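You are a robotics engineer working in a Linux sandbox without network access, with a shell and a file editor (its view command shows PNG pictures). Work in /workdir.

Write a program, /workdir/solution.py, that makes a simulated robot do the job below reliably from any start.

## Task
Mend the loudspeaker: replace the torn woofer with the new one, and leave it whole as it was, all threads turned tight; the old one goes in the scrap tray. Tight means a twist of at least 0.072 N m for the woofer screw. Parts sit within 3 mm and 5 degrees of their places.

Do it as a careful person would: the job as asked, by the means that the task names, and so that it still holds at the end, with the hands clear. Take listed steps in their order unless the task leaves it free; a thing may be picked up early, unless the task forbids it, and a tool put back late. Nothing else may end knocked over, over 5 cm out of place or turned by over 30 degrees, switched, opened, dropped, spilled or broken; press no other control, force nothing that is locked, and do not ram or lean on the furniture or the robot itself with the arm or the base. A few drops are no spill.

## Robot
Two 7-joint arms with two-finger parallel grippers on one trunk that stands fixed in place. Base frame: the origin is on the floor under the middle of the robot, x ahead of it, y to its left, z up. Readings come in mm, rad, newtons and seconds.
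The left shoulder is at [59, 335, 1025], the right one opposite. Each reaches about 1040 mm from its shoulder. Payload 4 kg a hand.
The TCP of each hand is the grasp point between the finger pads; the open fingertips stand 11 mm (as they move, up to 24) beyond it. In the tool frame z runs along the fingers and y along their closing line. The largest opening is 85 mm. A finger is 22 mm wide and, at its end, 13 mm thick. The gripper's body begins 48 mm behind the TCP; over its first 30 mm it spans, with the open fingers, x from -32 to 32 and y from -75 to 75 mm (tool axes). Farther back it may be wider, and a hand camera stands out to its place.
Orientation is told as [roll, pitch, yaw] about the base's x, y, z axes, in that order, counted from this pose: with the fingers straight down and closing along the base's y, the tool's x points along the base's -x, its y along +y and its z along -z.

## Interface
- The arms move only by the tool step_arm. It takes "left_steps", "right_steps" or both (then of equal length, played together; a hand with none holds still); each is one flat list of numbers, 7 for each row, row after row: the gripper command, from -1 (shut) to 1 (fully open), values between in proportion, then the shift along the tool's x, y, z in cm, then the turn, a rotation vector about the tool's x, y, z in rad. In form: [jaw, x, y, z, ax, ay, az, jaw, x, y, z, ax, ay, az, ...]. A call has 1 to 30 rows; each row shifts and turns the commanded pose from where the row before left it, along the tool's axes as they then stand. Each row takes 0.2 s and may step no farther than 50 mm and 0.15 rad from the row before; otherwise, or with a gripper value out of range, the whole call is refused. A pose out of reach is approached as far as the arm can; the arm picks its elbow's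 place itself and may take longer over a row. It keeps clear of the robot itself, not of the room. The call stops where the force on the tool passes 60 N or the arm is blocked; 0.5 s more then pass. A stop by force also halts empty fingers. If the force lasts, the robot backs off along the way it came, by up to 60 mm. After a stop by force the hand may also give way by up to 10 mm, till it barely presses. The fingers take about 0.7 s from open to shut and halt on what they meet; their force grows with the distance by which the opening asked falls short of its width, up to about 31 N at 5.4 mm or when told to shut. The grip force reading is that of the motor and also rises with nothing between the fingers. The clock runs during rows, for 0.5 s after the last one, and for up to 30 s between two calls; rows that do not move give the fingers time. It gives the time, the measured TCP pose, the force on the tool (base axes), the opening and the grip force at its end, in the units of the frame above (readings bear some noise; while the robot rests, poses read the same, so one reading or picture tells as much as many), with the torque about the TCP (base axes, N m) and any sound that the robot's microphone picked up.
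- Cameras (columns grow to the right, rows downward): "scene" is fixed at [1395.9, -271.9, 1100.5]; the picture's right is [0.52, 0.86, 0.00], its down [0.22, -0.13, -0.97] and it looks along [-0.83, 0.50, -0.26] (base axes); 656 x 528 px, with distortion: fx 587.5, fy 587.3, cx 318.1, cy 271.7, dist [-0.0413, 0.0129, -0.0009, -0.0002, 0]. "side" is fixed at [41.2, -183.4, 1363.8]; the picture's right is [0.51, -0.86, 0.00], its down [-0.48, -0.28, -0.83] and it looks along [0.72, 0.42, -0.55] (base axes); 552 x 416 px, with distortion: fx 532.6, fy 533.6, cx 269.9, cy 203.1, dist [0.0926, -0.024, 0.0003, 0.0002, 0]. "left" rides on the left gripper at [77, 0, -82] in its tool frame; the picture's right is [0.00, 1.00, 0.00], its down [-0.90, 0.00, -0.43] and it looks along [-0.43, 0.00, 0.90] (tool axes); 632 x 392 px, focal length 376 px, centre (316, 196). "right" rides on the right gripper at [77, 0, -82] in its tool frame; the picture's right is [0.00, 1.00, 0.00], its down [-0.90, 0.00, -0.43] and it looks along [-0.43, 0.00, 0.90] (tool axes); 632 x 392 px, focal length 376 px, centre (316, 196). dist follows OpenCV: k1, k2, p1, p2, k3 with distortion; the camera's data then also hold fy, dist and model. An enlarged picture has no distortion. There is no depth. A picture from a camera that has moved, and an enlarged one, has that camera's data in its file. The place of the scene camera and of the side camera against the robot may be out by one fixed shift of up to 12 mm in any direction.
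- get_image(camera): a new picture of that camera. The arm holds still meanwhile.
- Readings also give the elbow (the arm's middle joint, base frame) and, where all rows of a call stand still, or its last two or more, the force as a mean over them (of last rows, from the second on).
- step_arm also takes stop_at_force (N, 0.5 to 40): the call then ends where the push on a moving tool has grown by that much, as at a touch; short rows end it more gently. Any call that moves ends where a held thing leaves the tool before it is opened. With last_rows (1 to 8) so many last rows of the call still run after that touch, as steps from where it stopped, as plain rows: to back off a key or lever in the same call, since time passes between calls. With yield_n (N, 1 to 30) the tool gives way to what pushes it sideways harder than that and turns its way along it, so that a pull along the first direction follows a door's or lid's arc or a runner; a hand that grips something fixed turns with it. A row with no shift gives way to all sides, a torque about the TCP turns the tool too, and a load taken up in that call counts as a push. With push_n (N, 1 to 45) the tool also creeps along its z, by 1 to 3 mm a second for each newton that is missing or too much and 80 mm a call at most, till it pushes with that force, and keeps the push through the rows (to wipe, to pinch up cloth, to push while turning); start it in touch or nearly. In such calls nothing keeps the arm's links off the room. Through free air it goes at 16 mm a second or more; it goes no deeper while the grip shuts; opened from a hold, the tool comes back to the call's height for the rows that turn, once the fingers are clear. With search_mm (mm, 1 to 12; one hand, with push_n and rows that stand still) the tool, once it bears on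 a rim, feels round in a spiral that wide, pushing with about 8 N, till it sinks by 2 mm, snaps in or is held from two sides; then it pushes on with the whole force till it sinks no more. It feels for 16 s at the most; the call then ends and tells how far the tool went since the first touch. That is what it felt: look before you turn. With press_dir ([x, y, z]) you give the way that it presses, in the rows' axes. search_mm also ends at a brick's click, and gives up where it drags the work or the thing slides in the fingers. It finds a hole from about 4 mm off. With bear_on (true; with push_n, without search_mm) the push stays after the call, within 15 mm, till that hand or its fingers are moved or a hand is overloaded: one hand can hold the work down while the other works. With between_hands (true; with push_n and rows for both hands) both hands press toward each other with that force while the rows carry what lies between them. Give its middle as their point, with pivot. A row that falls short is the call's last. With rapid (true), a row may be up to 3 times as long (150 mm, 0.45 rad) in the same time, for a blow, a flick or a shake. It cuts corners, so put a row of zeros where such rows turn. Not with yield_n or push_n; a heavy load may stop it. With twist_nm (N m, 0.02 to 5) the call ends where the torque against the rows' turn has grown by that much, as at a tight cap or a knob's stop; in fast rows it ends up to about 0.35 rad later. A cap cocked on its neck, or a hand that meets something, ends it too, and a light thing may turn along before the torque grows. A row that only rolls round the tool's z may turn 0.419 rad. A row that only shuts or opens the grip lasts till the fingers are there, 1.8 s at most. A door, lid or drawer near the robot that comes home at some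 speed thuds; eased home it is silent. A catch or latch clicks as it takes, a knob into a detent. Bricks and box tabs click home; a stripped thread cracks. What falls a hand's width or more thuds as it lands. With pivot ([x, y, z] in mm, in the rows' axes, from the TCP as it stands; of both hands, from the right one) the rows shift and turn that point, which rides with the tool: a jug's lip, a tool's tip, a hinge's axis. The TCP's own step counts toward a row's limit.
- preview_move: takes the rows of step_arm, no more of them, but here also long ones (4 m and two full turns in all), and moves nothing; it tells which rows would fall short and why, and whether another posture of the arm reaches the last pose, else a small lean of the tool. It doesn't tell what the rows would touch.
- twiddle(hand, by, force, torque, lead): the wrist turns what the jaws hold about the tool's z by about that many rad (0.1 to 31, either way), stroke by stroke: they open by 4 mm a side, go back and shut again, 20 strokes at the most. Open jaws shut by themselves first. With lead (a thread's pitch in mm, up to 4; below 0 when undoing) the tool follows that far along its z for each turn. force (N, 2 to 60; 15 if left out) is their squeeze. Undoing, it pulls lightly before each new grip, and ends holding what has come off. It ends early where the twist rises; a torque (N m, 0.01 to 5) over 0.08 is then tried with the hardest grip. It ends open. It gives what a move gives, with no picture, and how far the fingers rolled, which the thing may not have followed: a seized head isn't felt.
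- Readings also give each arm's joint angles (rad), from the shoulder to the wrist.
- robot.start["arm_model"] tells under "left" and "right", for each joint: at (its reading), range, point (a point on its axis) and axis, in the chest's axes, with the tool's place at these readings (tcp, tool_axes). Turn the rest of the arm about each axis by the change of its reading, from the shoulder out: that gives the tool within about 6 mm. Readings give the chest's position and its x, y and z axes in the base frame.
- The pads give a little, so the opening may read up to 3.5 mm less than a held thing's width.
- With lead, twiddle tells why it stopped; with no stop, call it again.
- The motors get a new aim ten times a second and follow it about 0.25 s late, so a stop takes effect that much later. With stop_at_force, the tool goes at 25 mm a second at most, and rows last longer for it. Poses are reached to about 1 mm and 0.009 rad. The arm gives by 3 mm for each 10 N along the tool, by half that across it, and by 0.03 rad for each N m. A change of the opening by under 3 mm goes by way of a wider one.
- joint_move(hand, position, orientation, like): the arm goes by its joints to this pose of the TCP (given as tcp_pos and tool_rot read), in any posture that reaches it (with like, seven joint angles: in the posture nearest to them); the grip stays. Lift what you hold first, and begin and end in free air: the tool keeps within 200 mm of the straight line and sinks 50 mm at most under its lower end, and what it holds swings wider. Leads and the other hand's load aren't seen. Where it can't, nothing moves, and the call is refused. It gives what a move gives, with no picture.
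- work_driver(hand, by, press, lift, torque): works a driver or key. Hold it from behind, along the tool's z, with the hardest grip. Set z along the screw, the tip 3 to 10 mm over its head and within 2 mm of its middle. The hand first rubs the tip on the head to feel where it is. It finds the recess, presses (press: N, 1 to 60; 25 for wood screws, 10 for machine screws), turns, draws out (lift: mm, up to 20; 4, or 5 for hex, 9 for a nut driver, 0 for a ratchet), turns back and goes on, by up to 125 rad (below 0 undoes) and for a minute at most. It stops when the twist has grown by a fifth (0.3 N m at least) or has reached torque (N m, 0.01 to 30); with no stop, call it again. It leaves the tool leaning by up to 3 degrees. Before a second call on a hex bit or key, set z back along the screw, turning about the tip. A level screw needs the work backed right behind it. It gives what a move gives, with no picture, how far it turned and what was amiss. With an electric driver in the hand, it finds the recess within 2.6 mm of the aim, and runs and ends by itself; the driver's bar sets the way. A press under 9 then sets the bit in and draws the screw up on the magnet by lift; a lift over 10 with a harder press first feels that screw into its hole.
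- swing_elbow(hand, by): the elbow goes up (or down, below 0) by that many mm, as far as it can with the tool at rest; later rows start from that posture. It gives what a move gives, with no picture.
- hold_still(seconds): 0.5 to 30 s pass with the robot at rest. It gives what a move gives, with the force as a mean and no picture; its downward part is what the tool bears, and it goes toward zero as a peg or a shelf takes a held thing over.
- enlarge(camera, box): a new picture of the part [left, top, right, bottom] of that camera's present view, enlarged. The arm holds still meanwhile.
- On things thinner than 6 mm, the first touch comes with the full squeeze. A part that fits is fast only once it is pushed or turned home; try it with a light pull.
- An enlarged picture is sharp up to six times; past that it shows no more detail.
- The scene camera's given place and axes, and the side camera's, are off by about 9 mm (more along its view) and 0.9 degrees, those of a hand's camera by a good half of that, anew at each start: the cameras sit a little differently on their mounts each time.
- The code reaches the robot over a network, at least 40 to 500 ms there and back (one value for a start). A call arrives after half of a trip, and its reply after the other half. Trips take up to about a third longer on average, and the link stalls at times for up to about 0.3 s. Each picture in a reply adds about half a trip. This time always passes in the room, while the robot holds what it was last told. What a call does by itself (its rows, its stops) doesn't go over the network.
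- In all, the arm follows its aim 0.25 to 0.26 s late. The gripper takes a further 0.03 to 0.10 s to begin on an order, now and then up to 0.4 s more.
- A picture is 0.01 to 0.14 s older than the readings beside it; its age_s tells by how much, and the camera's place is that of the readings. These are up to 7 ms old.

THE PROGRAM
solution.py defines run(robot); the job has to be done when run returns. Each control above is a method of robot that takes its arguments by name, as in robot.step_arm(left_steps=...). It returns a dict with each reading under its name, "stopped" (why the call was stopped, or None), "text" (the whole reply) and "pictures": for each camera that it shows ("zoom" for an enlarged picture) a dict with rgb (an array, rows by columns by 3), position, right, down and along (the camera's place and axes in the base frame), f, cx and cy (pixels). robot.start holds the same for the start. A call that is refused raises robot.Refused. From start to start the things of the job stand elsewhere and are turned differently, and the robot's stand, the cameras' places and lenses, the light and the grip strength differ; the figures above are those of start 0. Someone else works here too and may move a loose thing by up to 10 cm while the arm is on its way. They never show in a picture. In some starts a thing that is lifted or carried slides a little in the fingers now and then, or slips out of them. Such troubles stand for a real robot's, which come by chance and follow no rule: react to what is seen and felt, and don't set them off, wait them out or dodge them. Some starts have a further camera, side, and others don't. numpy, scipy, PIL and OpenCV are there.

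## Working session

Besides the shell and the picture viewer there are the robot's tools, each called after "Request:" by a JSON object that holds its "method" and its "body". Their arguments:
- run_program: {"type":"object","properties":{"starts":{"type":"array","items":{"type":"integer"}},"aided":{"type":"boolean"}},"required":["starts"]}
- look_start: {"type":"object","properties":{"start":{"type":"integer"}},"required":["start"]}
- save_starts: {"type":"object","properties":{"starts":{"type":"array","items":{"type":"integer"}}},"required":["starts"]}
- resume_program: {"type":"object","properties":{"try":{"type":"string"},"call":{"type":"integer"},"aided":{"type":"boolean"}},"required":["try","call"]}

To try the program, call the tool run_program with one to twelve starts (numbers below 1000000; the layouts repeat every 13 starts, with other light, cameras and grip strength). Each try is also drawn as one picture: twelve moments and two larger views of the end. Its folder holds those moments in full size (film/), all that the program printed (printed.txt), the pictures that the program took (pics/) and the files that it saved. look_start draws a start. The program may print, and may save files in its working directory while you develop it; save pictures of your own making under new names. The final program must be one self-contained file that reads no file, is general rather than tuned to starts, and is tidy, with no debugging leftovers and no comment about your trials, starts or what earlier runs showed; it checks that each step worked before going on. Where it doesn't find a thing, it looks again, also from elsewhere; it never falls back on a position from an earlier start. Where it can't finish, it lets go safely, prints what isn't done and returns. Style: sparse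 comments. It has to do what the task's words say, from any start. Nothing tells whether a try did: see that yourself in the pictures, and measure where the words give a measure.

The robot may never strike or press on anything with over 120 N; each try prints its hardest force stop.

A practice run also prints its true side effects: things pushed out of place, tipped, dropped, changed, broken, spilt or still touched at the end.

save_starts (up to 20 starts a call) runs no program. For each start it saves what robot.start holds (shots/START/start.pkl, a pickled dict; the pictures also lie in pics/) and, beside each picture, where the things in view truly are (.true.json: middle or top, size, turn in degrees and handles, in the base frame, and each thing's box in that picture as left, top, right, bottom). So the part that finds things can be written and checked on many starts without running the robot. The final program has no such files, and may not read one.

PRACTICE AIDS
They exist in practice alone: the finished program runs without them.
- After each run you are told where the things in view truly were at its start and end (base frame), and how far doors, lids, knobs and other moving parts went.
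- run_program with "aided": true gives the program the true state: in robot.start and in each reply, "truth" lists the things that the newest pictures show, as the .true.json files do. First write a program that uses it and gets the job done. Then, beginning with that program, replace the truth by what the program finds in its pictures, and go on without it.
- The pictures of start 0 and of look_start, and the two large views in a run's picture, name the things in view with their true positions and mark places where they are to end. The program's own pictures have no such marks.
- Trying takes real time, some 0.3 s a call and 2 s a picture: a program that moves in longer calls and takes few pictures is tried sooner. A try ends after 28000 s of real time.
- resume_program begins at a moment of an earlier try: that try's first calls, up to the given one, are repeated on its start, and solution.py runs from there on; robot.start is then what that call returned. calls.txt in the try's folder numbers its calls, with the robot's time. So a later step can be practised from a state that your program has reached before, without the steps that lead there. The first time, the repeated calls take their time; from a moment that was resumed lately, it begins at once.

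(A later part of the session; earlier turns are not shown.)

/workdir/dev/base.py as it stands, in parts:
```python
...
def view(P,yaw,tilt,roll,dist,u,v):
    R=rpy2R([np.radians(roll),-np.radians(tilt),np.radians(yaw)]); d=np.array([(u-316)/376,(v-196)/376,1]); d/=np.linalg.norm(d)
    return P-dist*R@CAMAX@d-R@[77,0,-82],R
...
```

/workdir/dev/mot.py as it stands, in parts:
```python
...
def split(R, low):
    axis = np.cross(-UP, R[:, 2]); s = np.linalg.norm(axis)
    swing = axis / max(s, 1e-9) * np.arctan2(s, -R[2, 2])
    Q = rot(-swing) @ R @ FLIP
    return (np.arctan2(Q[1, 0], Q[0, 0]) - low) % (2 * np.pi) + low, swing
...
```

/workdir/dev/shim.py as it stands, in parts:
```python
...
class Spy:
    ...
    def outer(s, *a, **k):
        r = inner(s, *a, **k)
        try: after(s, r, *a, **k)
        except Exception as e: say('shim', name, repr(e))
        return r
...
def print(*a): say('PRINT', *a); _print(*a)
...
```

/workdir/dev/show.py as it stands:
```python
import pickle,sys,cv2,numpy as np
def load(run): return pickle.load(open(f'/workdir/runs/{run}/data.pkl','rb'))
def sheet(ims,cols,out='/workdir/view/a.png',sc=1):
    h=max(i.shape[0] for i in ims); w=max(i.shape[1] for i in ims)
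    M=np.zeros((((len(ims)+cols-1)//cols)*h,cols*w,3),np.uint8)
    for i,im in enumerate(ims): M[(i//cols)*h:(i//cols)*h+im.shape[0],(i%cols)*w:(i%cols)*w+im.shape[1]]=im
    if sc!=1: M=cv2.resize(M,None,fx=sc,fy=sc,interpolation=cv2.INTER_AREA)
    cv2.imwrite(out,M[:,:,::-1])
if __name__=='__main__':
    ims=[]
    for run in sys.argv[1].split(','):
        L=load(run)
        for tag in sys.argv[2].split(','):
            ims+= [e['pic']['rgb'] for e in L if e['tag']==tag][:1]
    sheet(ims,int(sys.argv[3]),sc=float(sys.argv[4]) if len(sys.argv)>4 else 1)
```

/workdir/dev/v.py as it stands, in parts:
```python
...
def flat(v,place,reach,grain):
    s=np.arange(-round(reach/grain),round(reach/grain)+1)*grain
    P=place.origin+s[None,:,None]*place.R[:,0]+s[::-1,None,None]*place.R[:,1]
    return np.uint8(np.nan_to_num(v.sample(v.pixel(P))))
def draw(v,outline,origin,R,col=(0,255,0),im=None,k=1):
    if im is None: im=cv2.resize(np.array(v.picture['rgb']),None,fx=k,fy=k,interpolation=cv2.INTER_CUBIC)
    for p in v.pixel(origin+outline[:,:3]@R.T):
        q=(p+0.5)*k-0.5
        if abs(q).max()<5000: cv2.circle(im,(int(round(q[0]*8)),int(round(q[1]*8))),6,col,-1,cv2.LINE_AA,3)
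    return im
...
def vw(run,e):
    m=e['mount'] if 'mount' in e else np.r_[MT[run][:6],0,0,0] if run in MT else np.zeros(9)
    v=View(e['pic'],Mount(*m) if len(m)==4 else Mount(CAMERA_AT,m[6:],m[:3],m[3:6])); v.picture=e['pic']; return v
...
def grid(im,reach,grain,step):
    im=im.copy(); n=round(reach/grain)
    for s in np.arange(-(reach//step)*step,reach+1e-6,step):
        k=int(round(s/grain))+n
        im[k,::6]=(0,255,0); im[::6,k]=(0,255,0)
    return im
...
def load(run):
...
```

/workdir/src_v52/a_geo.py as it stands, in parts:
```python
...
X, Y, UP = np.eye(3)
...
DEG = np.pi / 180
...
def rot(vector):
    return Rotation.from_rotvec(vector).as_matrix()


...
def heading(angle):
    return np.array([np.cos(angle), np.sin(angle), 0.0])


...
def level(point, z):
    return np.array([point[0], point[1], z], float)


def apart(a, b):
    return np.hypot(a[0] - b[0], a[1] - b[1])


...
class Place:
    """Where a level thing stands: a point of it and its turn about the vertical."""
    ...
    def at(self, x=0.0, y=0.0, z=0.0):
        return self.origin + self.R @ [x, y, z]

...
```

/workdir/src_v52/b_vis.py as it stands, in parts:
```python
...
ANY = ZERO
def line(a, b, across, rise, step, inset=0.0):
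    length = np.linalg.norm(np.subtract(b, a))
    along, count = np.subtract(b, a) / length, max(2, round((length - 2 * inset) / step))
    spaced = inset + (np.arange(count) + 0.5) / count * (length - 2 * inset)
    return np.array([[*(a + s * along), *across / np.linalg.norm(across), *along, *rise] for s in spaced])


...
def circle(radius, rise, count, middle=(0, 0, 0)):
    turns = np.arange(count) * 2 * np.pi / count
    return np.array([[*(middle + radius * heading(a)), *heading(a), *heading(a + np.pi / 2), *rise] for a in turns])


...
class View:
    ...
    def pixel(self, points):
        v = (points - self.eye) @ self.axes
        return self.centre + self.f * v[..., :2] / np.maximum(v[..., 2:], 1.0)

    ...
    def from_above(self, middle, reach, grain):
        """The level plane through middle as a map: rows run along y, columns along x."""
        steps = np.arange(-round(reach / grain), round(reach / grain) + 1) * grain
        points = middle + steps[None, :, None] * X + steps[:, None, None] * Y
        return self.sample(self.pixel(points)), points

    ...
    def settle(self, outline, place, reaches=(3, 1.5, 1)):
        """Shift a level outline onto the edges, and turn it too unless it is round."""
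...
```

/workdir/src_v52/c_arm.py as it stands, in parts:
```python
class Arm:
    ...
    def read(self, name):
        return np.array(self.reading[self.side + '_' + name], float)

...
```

Request:
{"method": "run_program", "body": {"starts": [312,313,314,315,316,317,318,319], "aided": true}}

```text
start 312: the program ran to its end; ended at 286 s after 184 calls; force stops 0; side effects: none; picture: runs/053_start312/film.png
truly, at the start (base frame, mm): spare loudspeaker middle [666.0, 184.0, 806.0], turned 2.0 degrees; new woofer middle [462.0, 99.0, 773.0], turned -99.0 degrees; woofer screw middle [630.0, 104.0, 867.0], turned 2.0 degrees; woofer screw middle [627.0, 182.0, 867.0], turned 2.0 degrees; woofer screw middle [705.0, 184.0, 867.0], turned 2.0 degrees; torn woofer middle [667.0, 144.0, 853.0], turned 2.0 degrees; scrap tray top [885.0, 125.0, 744.0], turned 0.0 degrees; electric cross screwdriver middle [426.0, 289.0, 899.0], turned -8.0 degrees; cross screwdriver middle [509.0, 276.0, 841.0], turned -8.0 degrees; way bar (green end pushed in: it drives in; red: o middle [427.0, 293.0, 848.0], slid to -5.0 (shut -5.0, open 5.0); electric cross screwdriver shaft middle [426.0, 288.0, 795.0], turned to -0.0 degrees (shut 0.0, open 360.0); tool block middle [468.0, 282.0, 775.0], turned -8.0 degrees
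truly, at the end (base frame, mm): spare loudspeaker middle [666.0, 184.0, 806.0], turned 2.0 degrees; new woofer middle [462.0, 99.0, 773.0], turned -99.0 degrees; woofer screw middle [601.0, 187.0, 873.0], turned -80.0 degrees; woofer screw middle [626.0, 172.0, 874.0], turned 36.0 degrees; woofer screw middle [708.0, 106.0, 872.0], turned 61.0 degrees; woofer screw middle [719.0, 281.0, 878.0], turned 72.0 degrees; torn woofer middle [667.0, 144.0, 853.0], turned 2.0 degrees; scrap tray top [885.0, 125.0, 744.0], turned 0.0 degrees; cross screwdriver middle [509.0, 277.0, 841.0], turned -8.0 degrees; electric cross screwdriver middle [427.0, 290.0, 899.0], turned -7.0 degrees; screw stand middle [831.0, 318.0, 746.0], turned 5.0 degrees; way bar (green end pushed in: it drives in; red: o middle [427.0, 294.0, 848.0], slid to -5.0 (shut -5.0, open 5.0); tool block middle [468.0, 282.0, 775.0], turned -8.0 degrees; leaflet middle [777.0, 476.0, 873.0], turned 5.0 degrees; electric cross screwdriver shaft middle [426.0, 288.0, 795.0], turned to 15624.8 degrees (shut 0.0, open 360.0); scrap tray middle [885.0, 125.0, 755.0], turned 0.0 degrees
truly, parts that move: way bar (green end pushed in: it drives in; red: o slides from -5 (shut) to 5 (open) mm: -5 at the start, -5 to -5 on the way, -5 at the end; electric cross screwdriver shaft turns from 0 (shut) to 360 (open) degrees: -0 at the start, -0 to 15625.1 on the way, 15624.8 at the end

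start 313: the program ran to its end; ended at 274 s after 159 calls; force stops 0; side effects: none; picture: runs/053_start313/film.png
truly, at the start (base frame, mm): spare loudspeaker middle [634.0, 93.0, 806.0], turned 2.0 degrees; new woofer middle [437.0, -4.0, 773.0], turned 90.0 degrees; woofer screw middle [597.0, 13.0, 867.0], turned 2.0 degrees; woofer screw middle [595.0, 91.0, 867.0], turned 2.0 degrees; woofer screw middle [675.0, 15.0, 867.0], turned 2.0 degrees; woofer screw middle [673.0, 93.0, 867.0], turned 2.0 degrees; torn woofer middle [635.0, 53.0, 853.0], turned 2.0 degrees; scrap tray top [835.0, 25.0, 744.0], turned 0.0 degrees; electric cross screwdriver middle [362.0, 232.0, 899.0], turned 5.0 degrees; cross screwdriver middle [445.0, 238.0, 841.0], turned 5.0 degrees; way bar (green end pushed in: it drives in; red: o middle [361.0, 237.0, 848.0], slid to -5.0 (shut -5.0, open 5.0); electric cross screwdriver shaft middle [362.0, 231.0, 795.0], turned to -0.0 degrees (shut 0.0, open 360.0); tool block middle [404.0, 235.0, 775.0], turned 5.0 degrees; leaflet middle [816.0, 370.0, 873.0], turned -6.0 degrees
truly, at the end (base frame, mm): spare loudspeaker middle [634.0, 93.0, 806.0], turned 2.0 degrees; new woofer middle [437.0, -4.0, 773.0], turned 90.0 degrees; woofer screw middle [587.0, 71.0, 879.0], turned -84.0 degrees; woofer screw middle [573.0, 198.0, 873.0], turned -17.0 degrees; woofer screw middle [685.0, 50.0, 874.0], turned -42.0 degrees; woofer screw middle [673.0, 88.0, 874.0], turned 166.0 degrees; torn woofer middle [635.0, 53.0, 853.0], turned 2.0 degrees; scrap tray top [835.0, 25.0, 744.0], turned 0.0 degrees; cross screwdriver middle [445.0, 238.0, 841.0], turned 4.0 degrees; screw stand middle [855.0, 183.0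, 746.0], turned -7.0 degrees; leaflet middle [816.0, 370.0, 873.0], turned -6.0 degrees; electric cross screwdriver middle [363.0, 234.0, 899.0], turned 5.0 degrees; scrap tray middle [835.0, 25.0, 755.0], turned 0.0 degrees; tool block middle [404.0, 235.0, 775.0], turned 4.0 degrees; way bar (green end pushed in: it drives in; red: o middle [362.0, 238.0, 848.0], slid to -5.0 (shut -5.0, open 5.0); electric cross screwdriver shaft middle [362.0, 232.0, 795.0], turned to 17053.1 degrees (shut 0.0, open 360.0)
truly, parts that move: way bar (green end pushed in: it drives in; red: o slides from -5 (shut) to 5 (open) mm: -5 at the start, -5 to -5 on the way, -5 at the end; electric cross screwdriver shaft turns from 0 (shut) to 360 (open) degrees: -0 at the start, -0 to 17053.2 on the way, 17053.1 at the end

start 314: the program ran to its end; ended at 321 s after 197 calls; force stops 0; side effects: none; picture: runs/053_start314/film.png
truly, at the start (base frame, mm): spare loudspeaker middle [627.0, 62.0, 806.0], turned 3.0 degrees; new woofer middle [450.0, 13.0, 773.0], turned 150.0 degrees; woofer screw middle [593.0, -19.0, 867.0], turned 3.0 degrees; woofer screw middle [589.0, 59.0, 867.0], turned 3.0 degrees; woofer screw middle [671.0, -15.0, 867.0], turned 3.0 degrees; woofer screw middle [666.0, 63.0, 867.0], turned 3.0 degrees; torn woofer middle [630.0, 22.0, 853.0], turned 3.0 degrees; scrap tray top [835.0, 25.0, 744.0], turned 0.0 degrees; electric cross screwdriver middle [353.0, 166.0, 899.0], turned 34.0 degrees; cross screwdriver middle [423.0, 211.0, 841.0], turned 34.0 degrees; way bar (green end pushed in: it drives in; red: o middle [350.0, 169.0, 848.0], slid to -5.0 (shut -5.0, open 5.0); electric cross screwdriver shaft middle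 [353.0, 165.0, 795.0], turned to -0.0 degrees (shut 0.0, open 360.0); tool block middle [388.0, 188.0, 775.0], turned 34.0 degrees
truly, at the end (base frame, mm): spare loudspeaker middle [627.0, 62.0, 806.0], turned 3.0 degrees; new woofer middle [450.0, 13.0, 773.0], turned 150.0 degrees; woofer screw middle [584.0, -18.0, 874.0], turned 119.0 degrees; woofer screw middle [563.0, 133.0, 873.0], turned -125.0 degrees; woofer screw middle [686.0, 41.0, 878.0], turned -37.0 degrees; woofer screw middle [676.0, 161.0, 873.0], turned 10.0 degrees; torn woofer middle [630.0, 22.0, 853.0], turned 4.0 degrees; scrap tray top [835.0, 25.0, 744.0], turned 0.0 degrees; cross screwdriver middle [423.0, 211.0, 841.0], turned 34.0 degrees; electric cross screwdriver middle [357.0, 164.0, 899.0], turned 34.0 degrees; scrap tray middle [835.0, 25.0, 755.0], turned 0.0 degrees; screw stand middle [867.0, 182.0, 746.0], turned 4.0 degrees; way bar (green end pushed in: it drives in; red: o middle [352.0, 168.0, 849.0], slid to -5.0 (shut -5.0, open 5.0); tool block middle [388.0, 188.0, 775.0], turned 34.0 degrees; electric cross screwdriver shaft middle [354.0, 164.0, 795.0], turned to 16447.9 degrees (shut 0.0, open 360.0); leaflet middle [868.0, 351.0, 873.0], turned -7.0 degrees
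truly, parts that move: way bar (green end pushed in: it drives in; red: o slides from -5 (shut) to 5 (open) mm: -5 at the start, -5 to -5 on the way, -5 at the end; electric cross screwdriver shaft turns from 0 (shut) to 360 (open) degrees: -0 at the start, -0 to 16448 on the way, 16447.9 at the end

start 315: the program ran to its end; ended at 340 s after 209 calls; force stops 0; side effects: none; picture: runs/053_start315/film.png
truly, at the start (base frame, mm): spare loudspeaker middle [682.0, 142.0, 806.0], turned 0.0 degrees; new woofer middle [503.0, 65.0, 773.0], turned -152.0 degrees; woofer screw middle [643.0, 63.0, 867.0], turned 0.0 degrees; woofer screw middle [643.0, 141.0, 867.0], turned 0.0 degrees; woofer screw middle [721.0, 63.0, 867.0], turned 0.0 degrees; woofer screw middle [721.0, 141.0, 867.0], turned 0.0 degrees; torn woofer middle [682.0, 102.0, 853.0], turned 0.0 degrees; scrap tray top [885.0, 75.0, 744.0], turned 0.0 degrees; electric cross screwdriver middle [439.0, 231.0, 899.0], turned 22.0 degrees; cross screwdriver middle [517.0, 261.0, 841.0], turned 22.0 degrees; way bar (green end pushed in: it drives in; red: o middle [438.0, 236.0, 848.0], slid to -5.0 (shut -5.0, open 5.0); electric cross screwdriver shaft middle [439.0, 231.0, 795.0], turned to -0.0 degrees (shut 0.0, open 360.0); tool block middle [479.0, 246.0, 775.0], turned 22.0 degrees
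truly, at the end (base frame, mm): spare loudspeaker middle [682.0, 142.0, 806.0], turned 0.0 degrees; new woofer middle [503.0, 65.0, 773.0], turned -152.0 degrees; woofer screw middle [625.0, 111.0, 873.0], turned 46.0 degrees; woofer screw middle [638.0, 166.0, 878.0], turned -76.0 degrees; woofer screw middle [734.0, 110.0, 874.0], turned -40.0 degrees; woofer screw middle [727.0, 153.0, 874.0], turned -25.0 degrees; torn woofer middle [682.0, 102.0, 853.0], turned -1.0 degrees; scrap tray top [885.0, 75.0, 744.0], turned 0.0 degrees; cross screwdriver middle [517.0, 261.0, 841.0], turned 22.0 degrees; electric cross screwdriver middle [442.0, 229.0, 899.0], turned 22.0 degrees; way bar (green end pushed in: it drives in; red: o middle [439.0, 234.0, 849.0], slid to -5.0 (shut -5.0, open 5.0); tool block middle [479.0, 246.0, 775.0], turned 22.0 degrees; screw stand middle [904.0, 243.0, 746.0], turned 24.0 degrees; scrap tray middle [885.0, 75.0, 755.0], turned 0.0 degrees; electric cross screwdriver shaft middle [440.0, 230.0, 795.0], turned to 16857.2 degrees (shut 0.0, open 360.0); leaflet middle [826.0, 439.0, 873.0], turned 6.0 degrees
truly, parts that move: way bar (green end pushed in: it drives in; red: o slides from -5 (shut) to 5 (open) mm: -5 at the start, -5 to -5 on the way, -5 at the end; electric cross screwdriver shaft turns from 0 (shut) to 360 (open) degrees: -0 at the start, -0.1 to 16857.3 on the way, 16857.2 at the end

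start 316: the program ran to its end; ended at 247 s after 160 calls; force stops 0; side effects: none; picture: runs/053_start316/film.png
truly, at the start (base frame, mm): spare loudspeaker middle [633.0, 41.0, 806.0], turned -9.0 degrees; new woofer middle [409.0, -37.0, 773.0], turned -136.0 degrees; woofer screw middle [581.0, -30.0, 867.0], turned -9.0 degrees; woofer screw middle [594.0, 47.0, 867.0], turned -9.0 degrees; woofer screw middle [658.0, -43.0, 867.0], turned -9.0 degrees; torn woofer middle [626.0, 2.0, 853.0], turned -9.0 degrees; scrap tray top [835.0, -25.0, 744.0], turned 0.0 degrees; electric cross screwdriver middle [380.0, 166.0, 899.0], turned -2.0 degrees; cross screwdriver middle [463.0, 162.0, 841.0], turned -2.0 degrees; way bar (green end pushed in: it drives in; red: o middle [380.0, 171.0, 848.0], slid to -5.0 (shut -5.0, open 5.0); electric cross screwdriver shaft middle [380.0, 165.0, 795.0], turned to -0.0 degrees (shut 0.0, open 360.0); tool block middle [422.0, 163.0, 775.0], turned -2.0 degrees
truly, at the end (base frame, mm): spare loudspeaker middle [633.0, 41.0, 806.0], turned -9.0 degrees; new woofer middle [409.0, -37.0, 773.0], turned -136.0 degrees; woofer screw middle [574.0, 51.0, 874.0], turned -102.0 degrees; woofer screw middle [594.0, 93.0, 873.0], turned 166.0 degrees; woofer screw middle [693.0, 26.0, 873.0], turned -73.0 degrees; woofer screw middle [677.0, 43.0, 874.0], turned 152.0 degrees; torn woofer middle [626.0, 2.0, 853.0], turned -10.0 degrees; scrap tray top [835.0, -25.0, 744.0], turned 0.0 degrees; cross screwdriver middle [463.0, 162.0, 841.0], turned -2.0 degrees; screw stand middle [807.0, 106.0, 746.0], turned -2.0 degrees; electric cross screwdriver middle [381.0, 165.0, 899.0], turned -2.0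 degrees; scrap tray middle [835.0, -25.0, 755.0], turned 0.0 degrees; tool block middle [421.0, 163.0, 775.0], turned -2.0 degrees; way bar (green end pushed in: it drives in; red: o middle [380.0, 170.0, 848.0], slid to -5.0 (shut -5.0, open 5.0); electric cross screwdriver shaft middle [379.0, 165.0, 795.0], turned to 15695.6 degrees (shut 0.0, open 360.0); leaflet middle [820.0, 363.0, 873.0], turned 14.0 degrees
truly, parts that move: way bar (green end pushed in: it drives in; red: o slides from -5 (shut) to 5 (open) mm: -5 at the start, -5 to -5 on the way, -5 at the end; electric cross screwdriver shaft turns from 0 (shut) to 360 (open) degrees: -0 at the start, -0 to 15695.8 on the way, 15695.6 at the end

start 317: the program ran to its end; ended at 297 s after 158 calls; force stops 0; side effects: none; picture: runs/053_start317/film.png
truly, at the start (base frame, mm): spare loudspeaker middle [567.0, -24.0, 806.0], turned -2.0 degrees; new woofer middle [325.0, -67.0, 773.0], turned -56.0 degrees; woofer screw middle [526.0, -102.0, 867.0], turned -2.0 degrees; woofer screw middle [528.0, -24.0, 867.0], turned -2.0 degrees; woofer screw middle [604.0, -105.0, 867.0], turned -2.0 degrees; woofer screw middle [606.0, -27.0, 867.0], turned -2.0 degrees; torn woofer middle [566.0, -64.0, 853.0], turned -2.0 degrees; scrap tray top [785.0, -75.0, 744.0], turned 0.0 degrees; electric cross screwdriver middle [302.0, 128.0, 899.0], turned -22.0 degrees; cross screwdriver middle [379.0, 96.0, 841.0], turned -22.0 degrees; way bar (green end pushed in: it drives in; red: o middle [304.0, 133.0, 848.0], slid to -5.0 (shut -5.0, open 5.0); electric cross screwdriver shaft middle [302.0, 128.0, 795.0], turned to -0.0 degrees (shut 0.0, open 360.0); tool block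 middle [341.0, 112.0, 775.0], turned -22.0 degrees; leaflet middle [692.0, 236.0, 873.0], turned -7.0 degrees
truly, at the end (base frame, mm): spare loudspeaker middle [568.0, -25.0, 806.0], turned -2.0 degrees; new woofer middle [325.0, -67.0, 773.0], turned -56.0 degrees; woofer screw middle [526.0, -102.0, 872.0], turned 38.0 degrees; woofer screw middle [520.0, 40.0, 878.0], turned 94.0 degrees; woofer screw middle [610.0, -31.0, 874.0], turned 42.0 degrees; woofer screw middle [629.0, 70.0, 873.0], turned 158.0 degrees; torn woofer middle [566.0, -65.0, 853.0], turned -2.0 degrees; scrap tray top [785.0, -75.0, 744.0], turned 0.0 degrees; cross screwdriver middle [377.0, 97.0, 841.0], turned -22.0 degrees; leaflet middle [692.0, 236.0, 873.0], turned -7.0 degrees; screw stand middle [776.0, 64.0, 746.0], turned 0.0 degrees; electric cross screwdriver middle [302.0, 127.0, 899.0], turned -22.0 degrees; scrap tray middle [785.0, -75.0, 755.0], turned 0.0 degrees; tool block middle [339.0, 112.0, 775.0], turned -22.0 degrees; way bar (green end pushed in: it drives in; red: o middle [303.0, 132.0, 848.0], slid to -5.0 (shut -5.0, open 5.0); electric cross screwdriver shaft middle [300.0, 128.0, 795.0], turned to 19096.6 degrees (shut 0.0, open 360.0)
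truly, parts that move: way bar (green end pushed in: it drives in; red: o slides from -5 (shut) to 5 (open) mm: -5 at the start, -5 to -5 on the way, -5 at the end; electric cross screwdriver shaft turns from 0 (shut) to 360 (open) degrees: -0 at the start, -0.5 to 19096.8 on the way, 19096.6 at the end

start 318: the program ran to its end; ended at 222 s after 152 calls; force stops 0; side effects: none; picture: runs/053_start318/film.png
truly, at the start (base frame, mm): spare loudspeaker middle [639.0, 80.0, 806.0], turned 0.0 degrees; new woofer middle [441.0, 21.0, 773.0], turned -177.0 degrees; woofer screw middle [600.0, 1.0, 867.0], turned 0.0 degrees; woofer screw middle [600.0, 79.0, 867.0], turned 0.0 degrees; woofer screw middle [678.0, 1.0, 867.0], turned 0.0 degrees; woofer screw middle [678.0, 79.0, 867.0], turned 0.0 degrees; torn woofer middle [639.0, 40.0, 853.0], turned 0.0 degrees; scrap tray top [835.0, 25.0, 744.0], turned 0.0 degrees; electric cross screwdriver middle [379.0, 214.0, 899.0], turned -16.0 degrees; cross screwdriver middle [459.0, 191.0, 841.0], turned -16.0 degrees; way bar (green end pushed in: it drives in; red: o middle [380.0, 219.0, 848.0], slid to -5.0 (shut -5.0, open 5.0); electric cross screwdriver shaft middle [378.0, 214.0, 795.0], turned to -0.0 degrees (shut 0.0, open 360.0); tool block middle [419.0, 202.0, 775.0], turned -16.0 degrees
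truly, at the end (base frame, mm): spare loudspeaker middle [639.0, 80.0, 806.0], turned 0.0 degrees; new woofer middle [441.0, 21.0, 773.0], turned -177.0 degrees; woofer screw middle [596.0, 30.0, 879.0], turned -158.0 degrees; woofer screw middle [588.0, 121.0, 873.0], turned 176.0 degrees; woofer screw middle [681.0, 53.0, 874.0], turned -143.0 degrees; woofer screw middle [691.0, 131.0, 873.0], turned -53.0 degrees; torn woofer middle [639.0, 40.0, 853.0], turned 0.0 degrees; scrap tray top [835.0, 25.0, 744.0], turned 0.0 degrees; cross screwdriver middle [459.0, 191.0, 841.0], turned -16.0 degrees; screw stand middle [828.0, 234.0, 746.0], turned 18.0 degrees; electric cross screwdriver middle [381.0, 212.0, 899.0], turned -15.0 degrees; scrap tray middle [835.0, 25.0, 755.0], turned 0.0 degrees; tool block middle [419.0, 202.0, 775.0], turned -16.0 degrees; way bar (green end pushed in: it drives in; red: o middle [381.0, 218.0, 848.0], slid to -5.0 (shut -5.0, open 5.0); leaflet middle [731.0, 419.0, 873.0], turned -9.0 degrees; electric cross screwdriver shaft middle [378.0, 214.0, 795.0], turned to 15679.2 degrees (shut 0.0, open 360.0)
truly, parts that move: way bar (green end pushed in: it drives in; red: o slides from -5 (shut) to 5 (open) mm: -5 at the start, -5 to -5 on the way, -5 at the end; electric cross screwdriver shaft turns from 0 (shut) to 360 (open) degrees: -0 at the start, -0.1 to 15679.7 on the way, 15679.2 at the end

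start 319: the program ran to its end; ended at 254 s after 162 calls; force stops 0; side effects: none; picture: runs/053_start319/film.png
truly, at the start (base frame, mm): spare loudspeaker middle [628.0, 111.0, 806.0], turned -5.0 degrees; new woofer middle [397.0, 51.0, 773.0], turned -85.0 degrees; woofer screw middle [583.0, 35.0, 867.0], turned -5.0 degrees; woofer screw middle [589.0, 113.0, 867.0], turned -5.0 degrees; woofer screw middle [660.0, 29.0, 867.0], turned -5.0 degrees; woofer screw middle [667.0, 107.0, 867.0], turned -5.0 degrees; torn woofer middle [625.0, 71.0, 853.0], turned -5.0 degrees; scrap tray top [835.0, 75.0, 744.0], turned 0.0 degrees; electric cross screwdriver middle [362.0, 248.0, 899.0], turned -14.0 degrees; cross screwdriver middle [443.0, 227.0, 841.0], turned -14.0 degrees; way bar (green end pushed in: it drives in; red: o middle [363.0, 252.0, 848.0], slid to -5.0 (shut -5.0, open 5.0); electric cross screwdriver shaft middle [362.0, 247.0, 795.0], turned to -0.0 degrees (shut 0.0, open 360.0); tool block middle [403.0, 237.0, 775.0], turned -14.0 degrees
truly, at the end (base frame, mm): spare loudspeaker middle [628.0, 111.0, 806.0], turned -5.0 degrees; new woofer middle [397.0, 51.0, 773.0], turned -85.0 degrees; woofer screw middle [583.0, 35.0, 872.0], turned 119.0 degrees; woofer screw middle [587.0, 120.0, 879.0], turned 81.0 degrees; woofer screw middle [660.0, 29.0, 872.0], turned -139.0 degrees; woofer screw middle [677.0, 179.0, 873.0], turned -136.0 degrees; torn woofer middle [625.0, 71.0, 853.0], turned -5.0 degrees; scrap tray top [835.0, 75.0, 744.0], turned 0.0 degrees; cross screwdriver middle [443.0, 227.0, 841.0], turned -14.0 degrees; scrap tray middle [835.0, 75.0, 755.0], turned 0.0 degrees; screw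 stand middle [837.0, 228.0, 746.0], turned -7.0 degrees; electric cross screwdriver middle [361.0, 245.0, 899.0], turned -14.0 degrees; leaflet middle [762.0, 408.0, 873.0], turned -7.0 degrees; tool block middle [403.0, 237.0, 775.0], turned -14.0 degrees; way bar (green end pushed in: it drives in; red: o middle [362.0, 251.0, 849.0], slid to -5.0 (shut -5.0, open 5.0); electric cross screwdriver shaft middle [361.0, 247.0, 795.0], turned to 16481.7 degrees (shut 0.0, open 360.0)
truly, parts that move: way bar (green end pushed in: it drives in; red: o slides from -5 (shut) to 5 (open) mm: -5 at the start, -5 to -5 on the way, -5 at the end; electric cross screwdriver shaft turns from 0 (shut) to 360 (open) degrees: -0 at the start, -0 to 16481.9 on the way, 16481.7 at the end
```

```bash
cd /workdir; for s in 312 313 314 315 316 317 318 319; do echo "== $s"; grep "#TRUE" runs/053_start$s/log.txt | head -4 | cut -c7-60; done | paste - - - - - | sed -E 's/  +/ /g; s/\[9.0, 9.0, 16.0\]//g'; cat > /tmp/a.py <<'E'
exec(open('/workdir/dev/v.py').read())
tiles=[]
for s in range(312,320):
    L=load('053_start%d'%s)
    k=[i for i,e in enumerate(L) if e['tag']=='find_cabinet'][-1]
    for e in L[k+1:k+9:2]:
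        v=vw('',e); im=e['pic']['rgb']; h=im.shape[0]; w=im.shape[1]
        tiles.append(cv2.resize(im[:, (w-h)//2:(w+h)//2],(200,200),interpolation=cv2.INTER_AREA))
    if s==312: print([ (e['tag'],e['kind'],e['pic']['rgb'].shape,round(e['pic']['f'])) for e in L[k:k+13]])
cv2.imwrite('/workdir/view/a.png',np.vstack([np.hstack(tiles[i:i+8]) for i in range(0,32,8)])[...,::-1])
E
python /tmp/a.py
```

```text
== 312	[-64.73 45.36 3. ] 78 -80.0 	[-40.25 29.52 4. ] 77 36.0 	[ 39.46 -39.22 2. ] 0 61.0 	[ 56.39 135.31 8. ] 0 72.0 
== 313	[-46.93 19.16 9.03] 0 -84.0 	[-57.28 146.51 3.03] 78 -17.0 	[50.42 -4.64 4.03] 82 -42.0 	[39.52 33.69 4.03] 70 166.0 
== 314	[-48.12 -36.92 4.07] 83 119.0 	[-60.31 115.05 3.07] 78 -125.0 	[57.13 16.06 8.07] 180 -37.0 	[ 54.12 136.43 3.07] 78 10.0 
== 315	[-57.41 8.59 3.03] 78 46.0 	[-44.38 63.58 8.03] 0 -76.0 	[51.59 7.54 4.03] 83 -40.0 	[44.61 50.54 4.03] 83 -25.0 
== 316	[-59.79 40.12 3.91] 77 -102.0 	[-46.97 84.84 2.91] 78 166.0 	[61.7 35.06 2.91] 78 -73.0 	[43.12 49.19 3.91] 83 152.0 
== 317	[-38.78 -38.51 1.83] 0 38.0 	[-49.42 103.22 7.83] 0 94.0 	[42.85 35.2 3.83] 83 42.0 	[ 58.54 136.77 2.83] 78 158.0 
== 318	[-43.55 -9.75 9.31] 0 -158.0 	[-51.15 81.29 3.31] 78 176.0 	[41.55 12.88 4.31] 78 -143.0 	[51.89 90.84 3.31] 78 -53.0 
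== 319	[-38.52 -39.25 1.8 ] 0 119.0 	[-41.58 45.79 8.8 ] 0 81.0 	[ 38.71 -38.84 1.8 ] 0 -139.0 	[ 43.22 112.05 2.8 ] 78 -136.0 
[('find_cabinet', 'get_image', (392, 632, 3), 376), ('', 'enlarge', (392, 632, 3), 2233), ('', 'enlarge', (392, 632, 3), 810), ('', 'enlarge', (392, 632, 3), 2233), ('', 'enlarge', (392, 632, 3), 792), ('', 'enlarge', (392, 632, 3), 2233), ('', 'enlarge', (392, 632, 3), 744), ('', 'enlarge', (392, 632, 3), 2233), ('', 'enlarge', (392, 632, 3), 741), ('', 'enlarge', (392, 632, 3), 726), ('', 'enlarge', (392, 632, 3), 686), ('', 'enlarge', (392, 632, 3), 741), ('', 'enlarge', (392, 632, 3), 702)]
```

View /workdir/view/a.png

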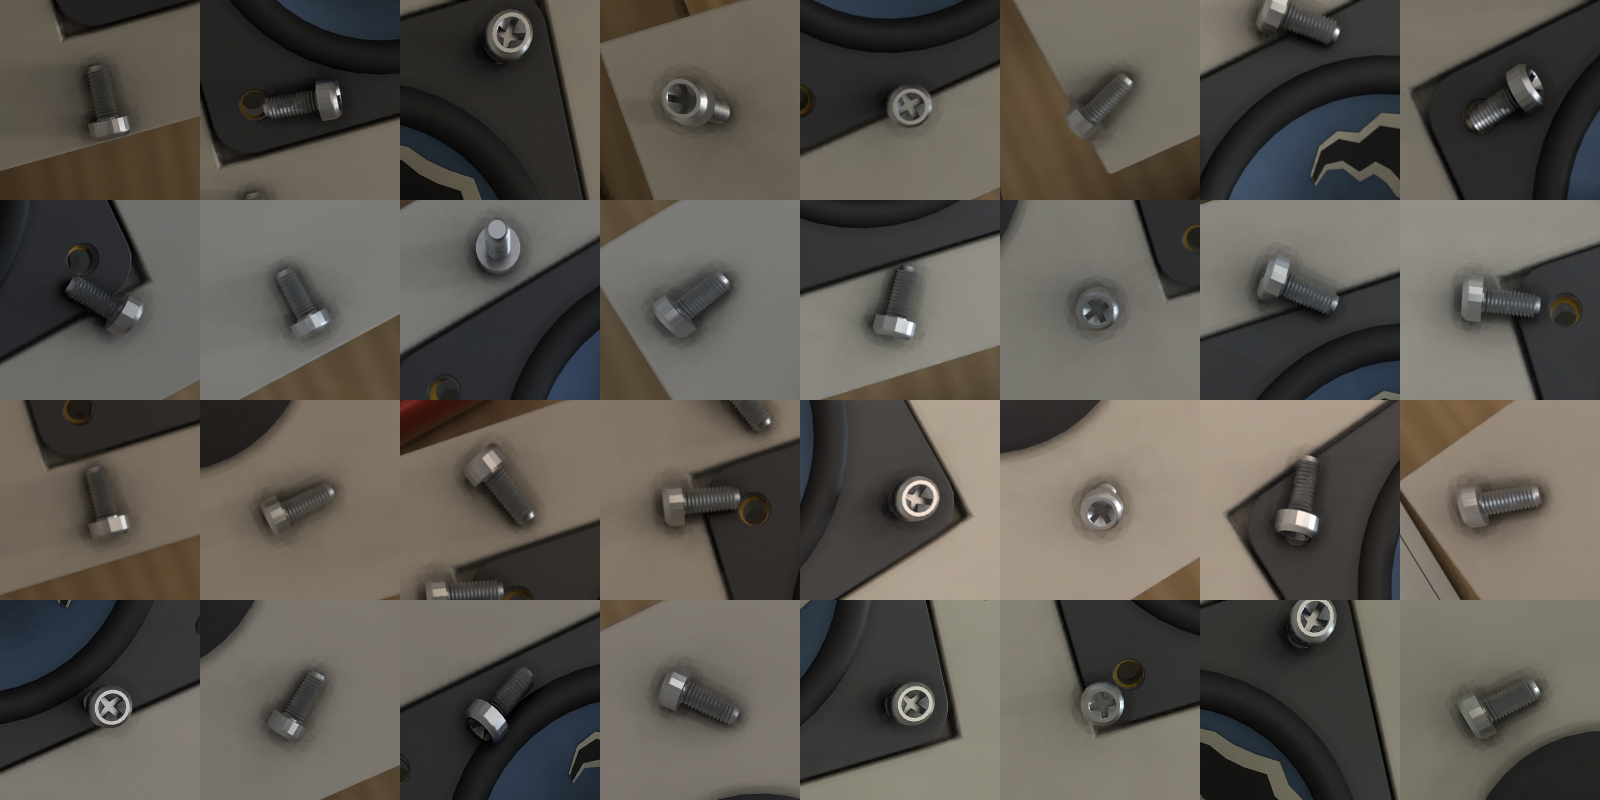

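```bash
cd /workdir; cat > dev/y1.py <<'E'
exec(open('/workdir/dev/v.py').read())
D=[]
for s in range(312,320):
    L=load('053_start%d'%s)
    k=[i for i,e in enumerate(L) if e['tag']=='find_cabinet'][-1]
    S=[t for t in L[k]['truth'] if t['name']=='woofer screw']
    for t,e in zip(S,L[k+1:k+9:2]): D.append((t,e,Place(*e['cabinet'])))
pickle.dump([(t,e) for t,e,_ in D],open('/tmp/ly.pkl','wb'))
tiles=[]
for t,e,c in D:
    if not 60<t['tilt']<100: continue
    v=vw('',e); p=np.array(t['centre'],float)
    rgb,pts=v.from_above(level(p,c.origin[2]+4.5),8,0.1); g=rgb.mean(2); g=(g-g.mean())*np.outer(np.hanning(161),np.hanning(161))
    F=abs(np.fft.fftshift(np.fft.fft2(np.nan_to_num(g),(1024,1024)))); fy,fx=np.mgrid[-512:512,-512:512]/102.4
    F[(np.hypot(fx,fy)<0.8)]=0; i=np.unravel_index(F.argmax(),F.shape); yaw=np.arctan2(fy[i],fx[i])
    print('%.3f'%(1/np.hypot(fx[i],fy[i])),'%.0f'%(yaw/DEG),t['yaw'],'%.0f'%F.max(),end=' | ')
    im=flat(v,Place(level(p,c.origin[2]+3.5),yaw),11,0.1); tiles.append(grid(im,11,0.1,4))
print(len(tiles))
cv2.imwrite('/workdir/view/a.png',np.vstack([np.hstack(tiles[i:i+7]) for i in range(0,21,7)])[...,::-1])
E
python dev/y1.py
```

```text
0.812 -2 -80.0 4220 | 0.753 -90 36.0 6979 | 0.861 -62 -17.0 6597 | 0.141 -135 -42.0 0 | 0.821 96 166.0 8831 | 0.826 -132 119.0 5993 | 0.805 3 -125.0 5301 | 0.836 106 10.0 7038 | 1.246 -32 46.0 4690 | 0.806 -122 -40.0 8330 | 0.796 -102 -25.0 10461 | 1.249 -103 -102.0 3636 | 0.819 -91 166.0 7706 | 1.245 -77 -73.0 4388 | 0.802 60 152.0 12095 | 1.247 -48 42.0 11849 | 0.854 -111 158.0 16398 | 0.829 -55 176.0 5353 | 1.181 111 -143.0 11057 | 0.844 41 -53.0 9340 | 0.806 -83 -136.0 5657 | 21
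```

View /workdir/view/a.png

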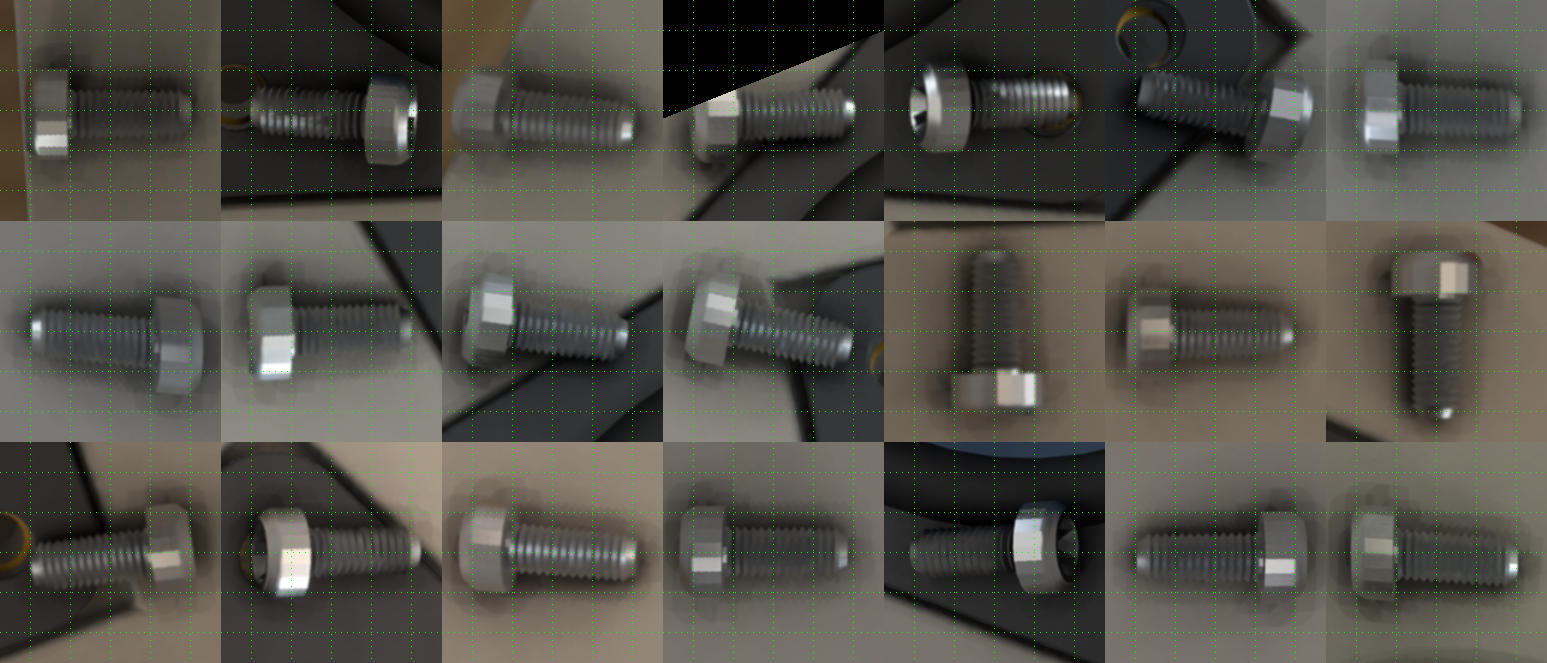

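```bash
cd /workdir; cat > dev/y2.py <<'E'
exec(open('/workdir/dev/v.py').read())
D=pickle.load(open('/tmp/ly.pkl','rb'))
def thread(view, middle, reach):
    rgb, points = view.from_above(middle, reach + 8, 0.2)
    grey, best = np.log(rgb.mean(2) + 30), []
    grey = np.nan_to_num(grey - cv2.blur(grey, (5, 5)))
    for yaw in np.arange(0, 180, 10) * DEG:
        phase = 2 * np.pi * (points - middle) @ heading(yaw)
        fine, coarse = (np.hypot(*(cv2.GaussianBlur(grey * wave(phase / pitch), (0, 0), 5) for wave in (np.sin, np.cos))) for pitch in (0.8, 1.3))
        step = np.int32(np.round(15 * heading(yaw)[1::-1]))
        score = np.min([np.roll(fine - K*coarse, k * step, (0, 1)) for k in (-1, 0, 1)], 0)[40:-40, 40:-40]
        best.append((score.max(), yaw, points[40:-40, 40:-40].reshape(-1, 3)[score.argmax()]))
    return max(best, key=lambda b: b[0])
def down(e,k):
    p=dict(e['pic']); p['rgb']=cv2.resize(p['rgb'],None,fx=k,fy=k,interpolation=cv2.INTER_AREA); p['f']*=k; p['cx']*=k; p['cy']*=k
    return dict(e,pic=p)
for K in (0,0.7,1.5):
  for k in (1,0.625):
    pos=[];neg=[];err=[];t0=time.time()
    for t,e in D:
        c=Place(*e['cabinet']); v=vw('',down(e,k)); p=level(t['centre'],c.origin[2]+5)
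        s,yaw,o=thread(v,p,9)
        if 60<t['tilt']<100: pos.append(s*1e3); err.append(apart(o,p))
        else: neg.append(s*1e3)
    print(K,k,'pos',np.sort(pos).round(1)[:12],'neg',np.sort(neg).round(1)[-6:],'err',np.sort(err).round(1)[[0,5,10,15,-3,-2,-1]],round(time.time()-t0,1))
E
python dev/y2.py
```

```text
0 1 pos [ 4.5  9.7 13.6 16.4 16.9 18.2 18.7 21.8 22.1 22.4 26.1 28.1] neg [13.4 15.  15.3 15.9 18.7 21.5] err [0.4 2.1 2.8 4.3 4.6 4.9 6.5] 8.8
0 0.625 pos [ 2.6  5.5  8.3  8.5  8.8  9.4 10.6 11.5 12.4 13.3 16.  16.1] neg [ 8.7  8.8  8.9  8.9 11.8 12.5] err [ 0.4  2.1  3.   4.6  5.4  6.  10. ] 7.4
0.7 1 pos [ 1.8  8.8 11.4 12.6 12.8 15.  15.4 16.2 18.1 19.7 19.9 21.3] neg [5.1 6.  6.2 7.2 8.2 9.3] err [0.3 1.6 1.9 2.7 3.7 4.  6.1] 6.3
0.7 0.625 pos [ 0.5  4.4  5.4  6.6  7.1  7.6  8.   8.5  9.2  9.9 10.2 11.7] neg [2.2 2.8 3.  3.2 4.1 4.5] err [0.2 1.6 2.3 3.3 3.8 4.  6. ] 6.8
1.5 1 pos [ 0.6  5.4  7.7 10.6 12.1 12.3 13.3 13.8 15.2 17.6 17.6 20. ] neg [2.  2.3 2.5 2.6 2.9 4.7] err [1.  1.7 2.2 3.4 3.7 3.8 7. ] 8.6
1.5 0.625 pos [ 0.1  1.9  3.6  4.5  4.7  6.2  7.1  7.1  7.2  8.2  9.8 10.8] neg [0.3 0.3 0.6 0.7 1.  1. ] err [0.9 1.8 2.5 3.6 3.6 3.8 9.5] 8.5
```

```bash
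cd /workdir; cat > dev/y3.py <<'E'
exec(open('/workdir/dev/y2.py').read().split('for K in')[0]); K=1.5
def lying_screw():
    edges = [line((2, -3.5, 0), (2, 3.5, 0), X, ANY, 0.5)[:0], line((14, -1.5, 0), (14, 1.5, 0), X, ANY, 0.5)]
    for side in (Y, -Y):
        edges += [line(3 * X + 2.35 * side, 12.5 * X + 2.35 * side, side, ANY, 0.8), line(-1.2 * X + 4.4 * side, 1.8 * X + 4.4 * side, side, ANY, 0.4)]
    for x, r in (2, 4.4), (-1.4, 4.4):
        ring = circle(r, ANY, 40)[np.arange(-8, 9)]
        ring[:, 3:6] = UP
        ring[:, :9] = (ring[:, :9].reshape(-1, 3) @ rot(-90 * DEG * Y).T).reshape(-1, 9); ring[:, 0] += x
        edges.append(ring)
    edges = np.vstack(edges)
    edges[:, :9] = (edges[:, :9].reshape(-1, 3) @ rot(11 * DEG * Y).T).reshape(-1, 9)
    return edges
LY=lying_screw(); tiles=[]
for t,e in D:
    if not 60<t['tilt']<100: continue
    c=Place(*e['cabinet']); v=vw('',down(e,0.625)); p=level(t['centre'],c.origin[2]+5)
    s,yaw,o=thread(v,p,9); o=level(o,c.origin[2]+4.7)
    F=[max((v.settle(LY,Place(o-d*heading(yaw+turn),yaw+turn),(1.0,0.5,0.3)) for d in (5,6.5,8,9.5)),key=lambda f:f.support) for turn in (0,np.pi)]
    F.sort(key=lambda f:-f.support); f=F[0]
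    print('%.2f/%.2f'%(F[0].support,F[1].support),(f.R.T@(t['centre']-f.at(5.9)))[:2].round(1),end=' | ')
    v=vw('',e); im=draw(v,LY,f.origin,f.R,k=1); q=np.clip(v.pixel(p).astype(int),110,[632-110,392-110]); tiles.append(im[q[1]-110:q[1]+110,q[0]-110:q[0]+110])
cv2.imwrite('/workdir/view/a.png',np.vstack([np.hstack(tiles[i:i+7]) for i in range(0,21,7)])[...,::-1])
E
python dev/y3.py
```

```text
0.71/0.36 [-0.2 -0.9] | 0.76/0.56 [-0.1 -0.6] | 0.78/0.54 [0.3 0.7] | 0.47/0.16 [-2.5 -7.3] | 0.66/0.54 [-1.  -1.5] | 0.51/0.46 [0.8 2. ] | 0.61/0.30 [-0.4 -1. ] | 0.46/0.30 [0.4 1. ] | 0.66/0.38 [-0.3 -2.2] | 0.66/0.40 [ 0.6 -0.2] | 0.54/0.53 [-1.  -0.5] | 0.59/0.38 [-0.4 -1.8] | 0.53/0.38 [0.  0.3] | 0.61/0.25 [-0.7  1.4] | 0.55/0.55 [ 0.5 -0.3] | 0.64/0.30 [-0.1 -1.3] | 0.69/0.47 [-0.1 -0.1] | 0.61/0.33 [ 0.7 -1.3] | 0.64/0.39 [-0.4  0. ] | 0.64/0.36 [ 0.3 -0.5] | 0.40/0.30 [0.1 3. ] | 
```

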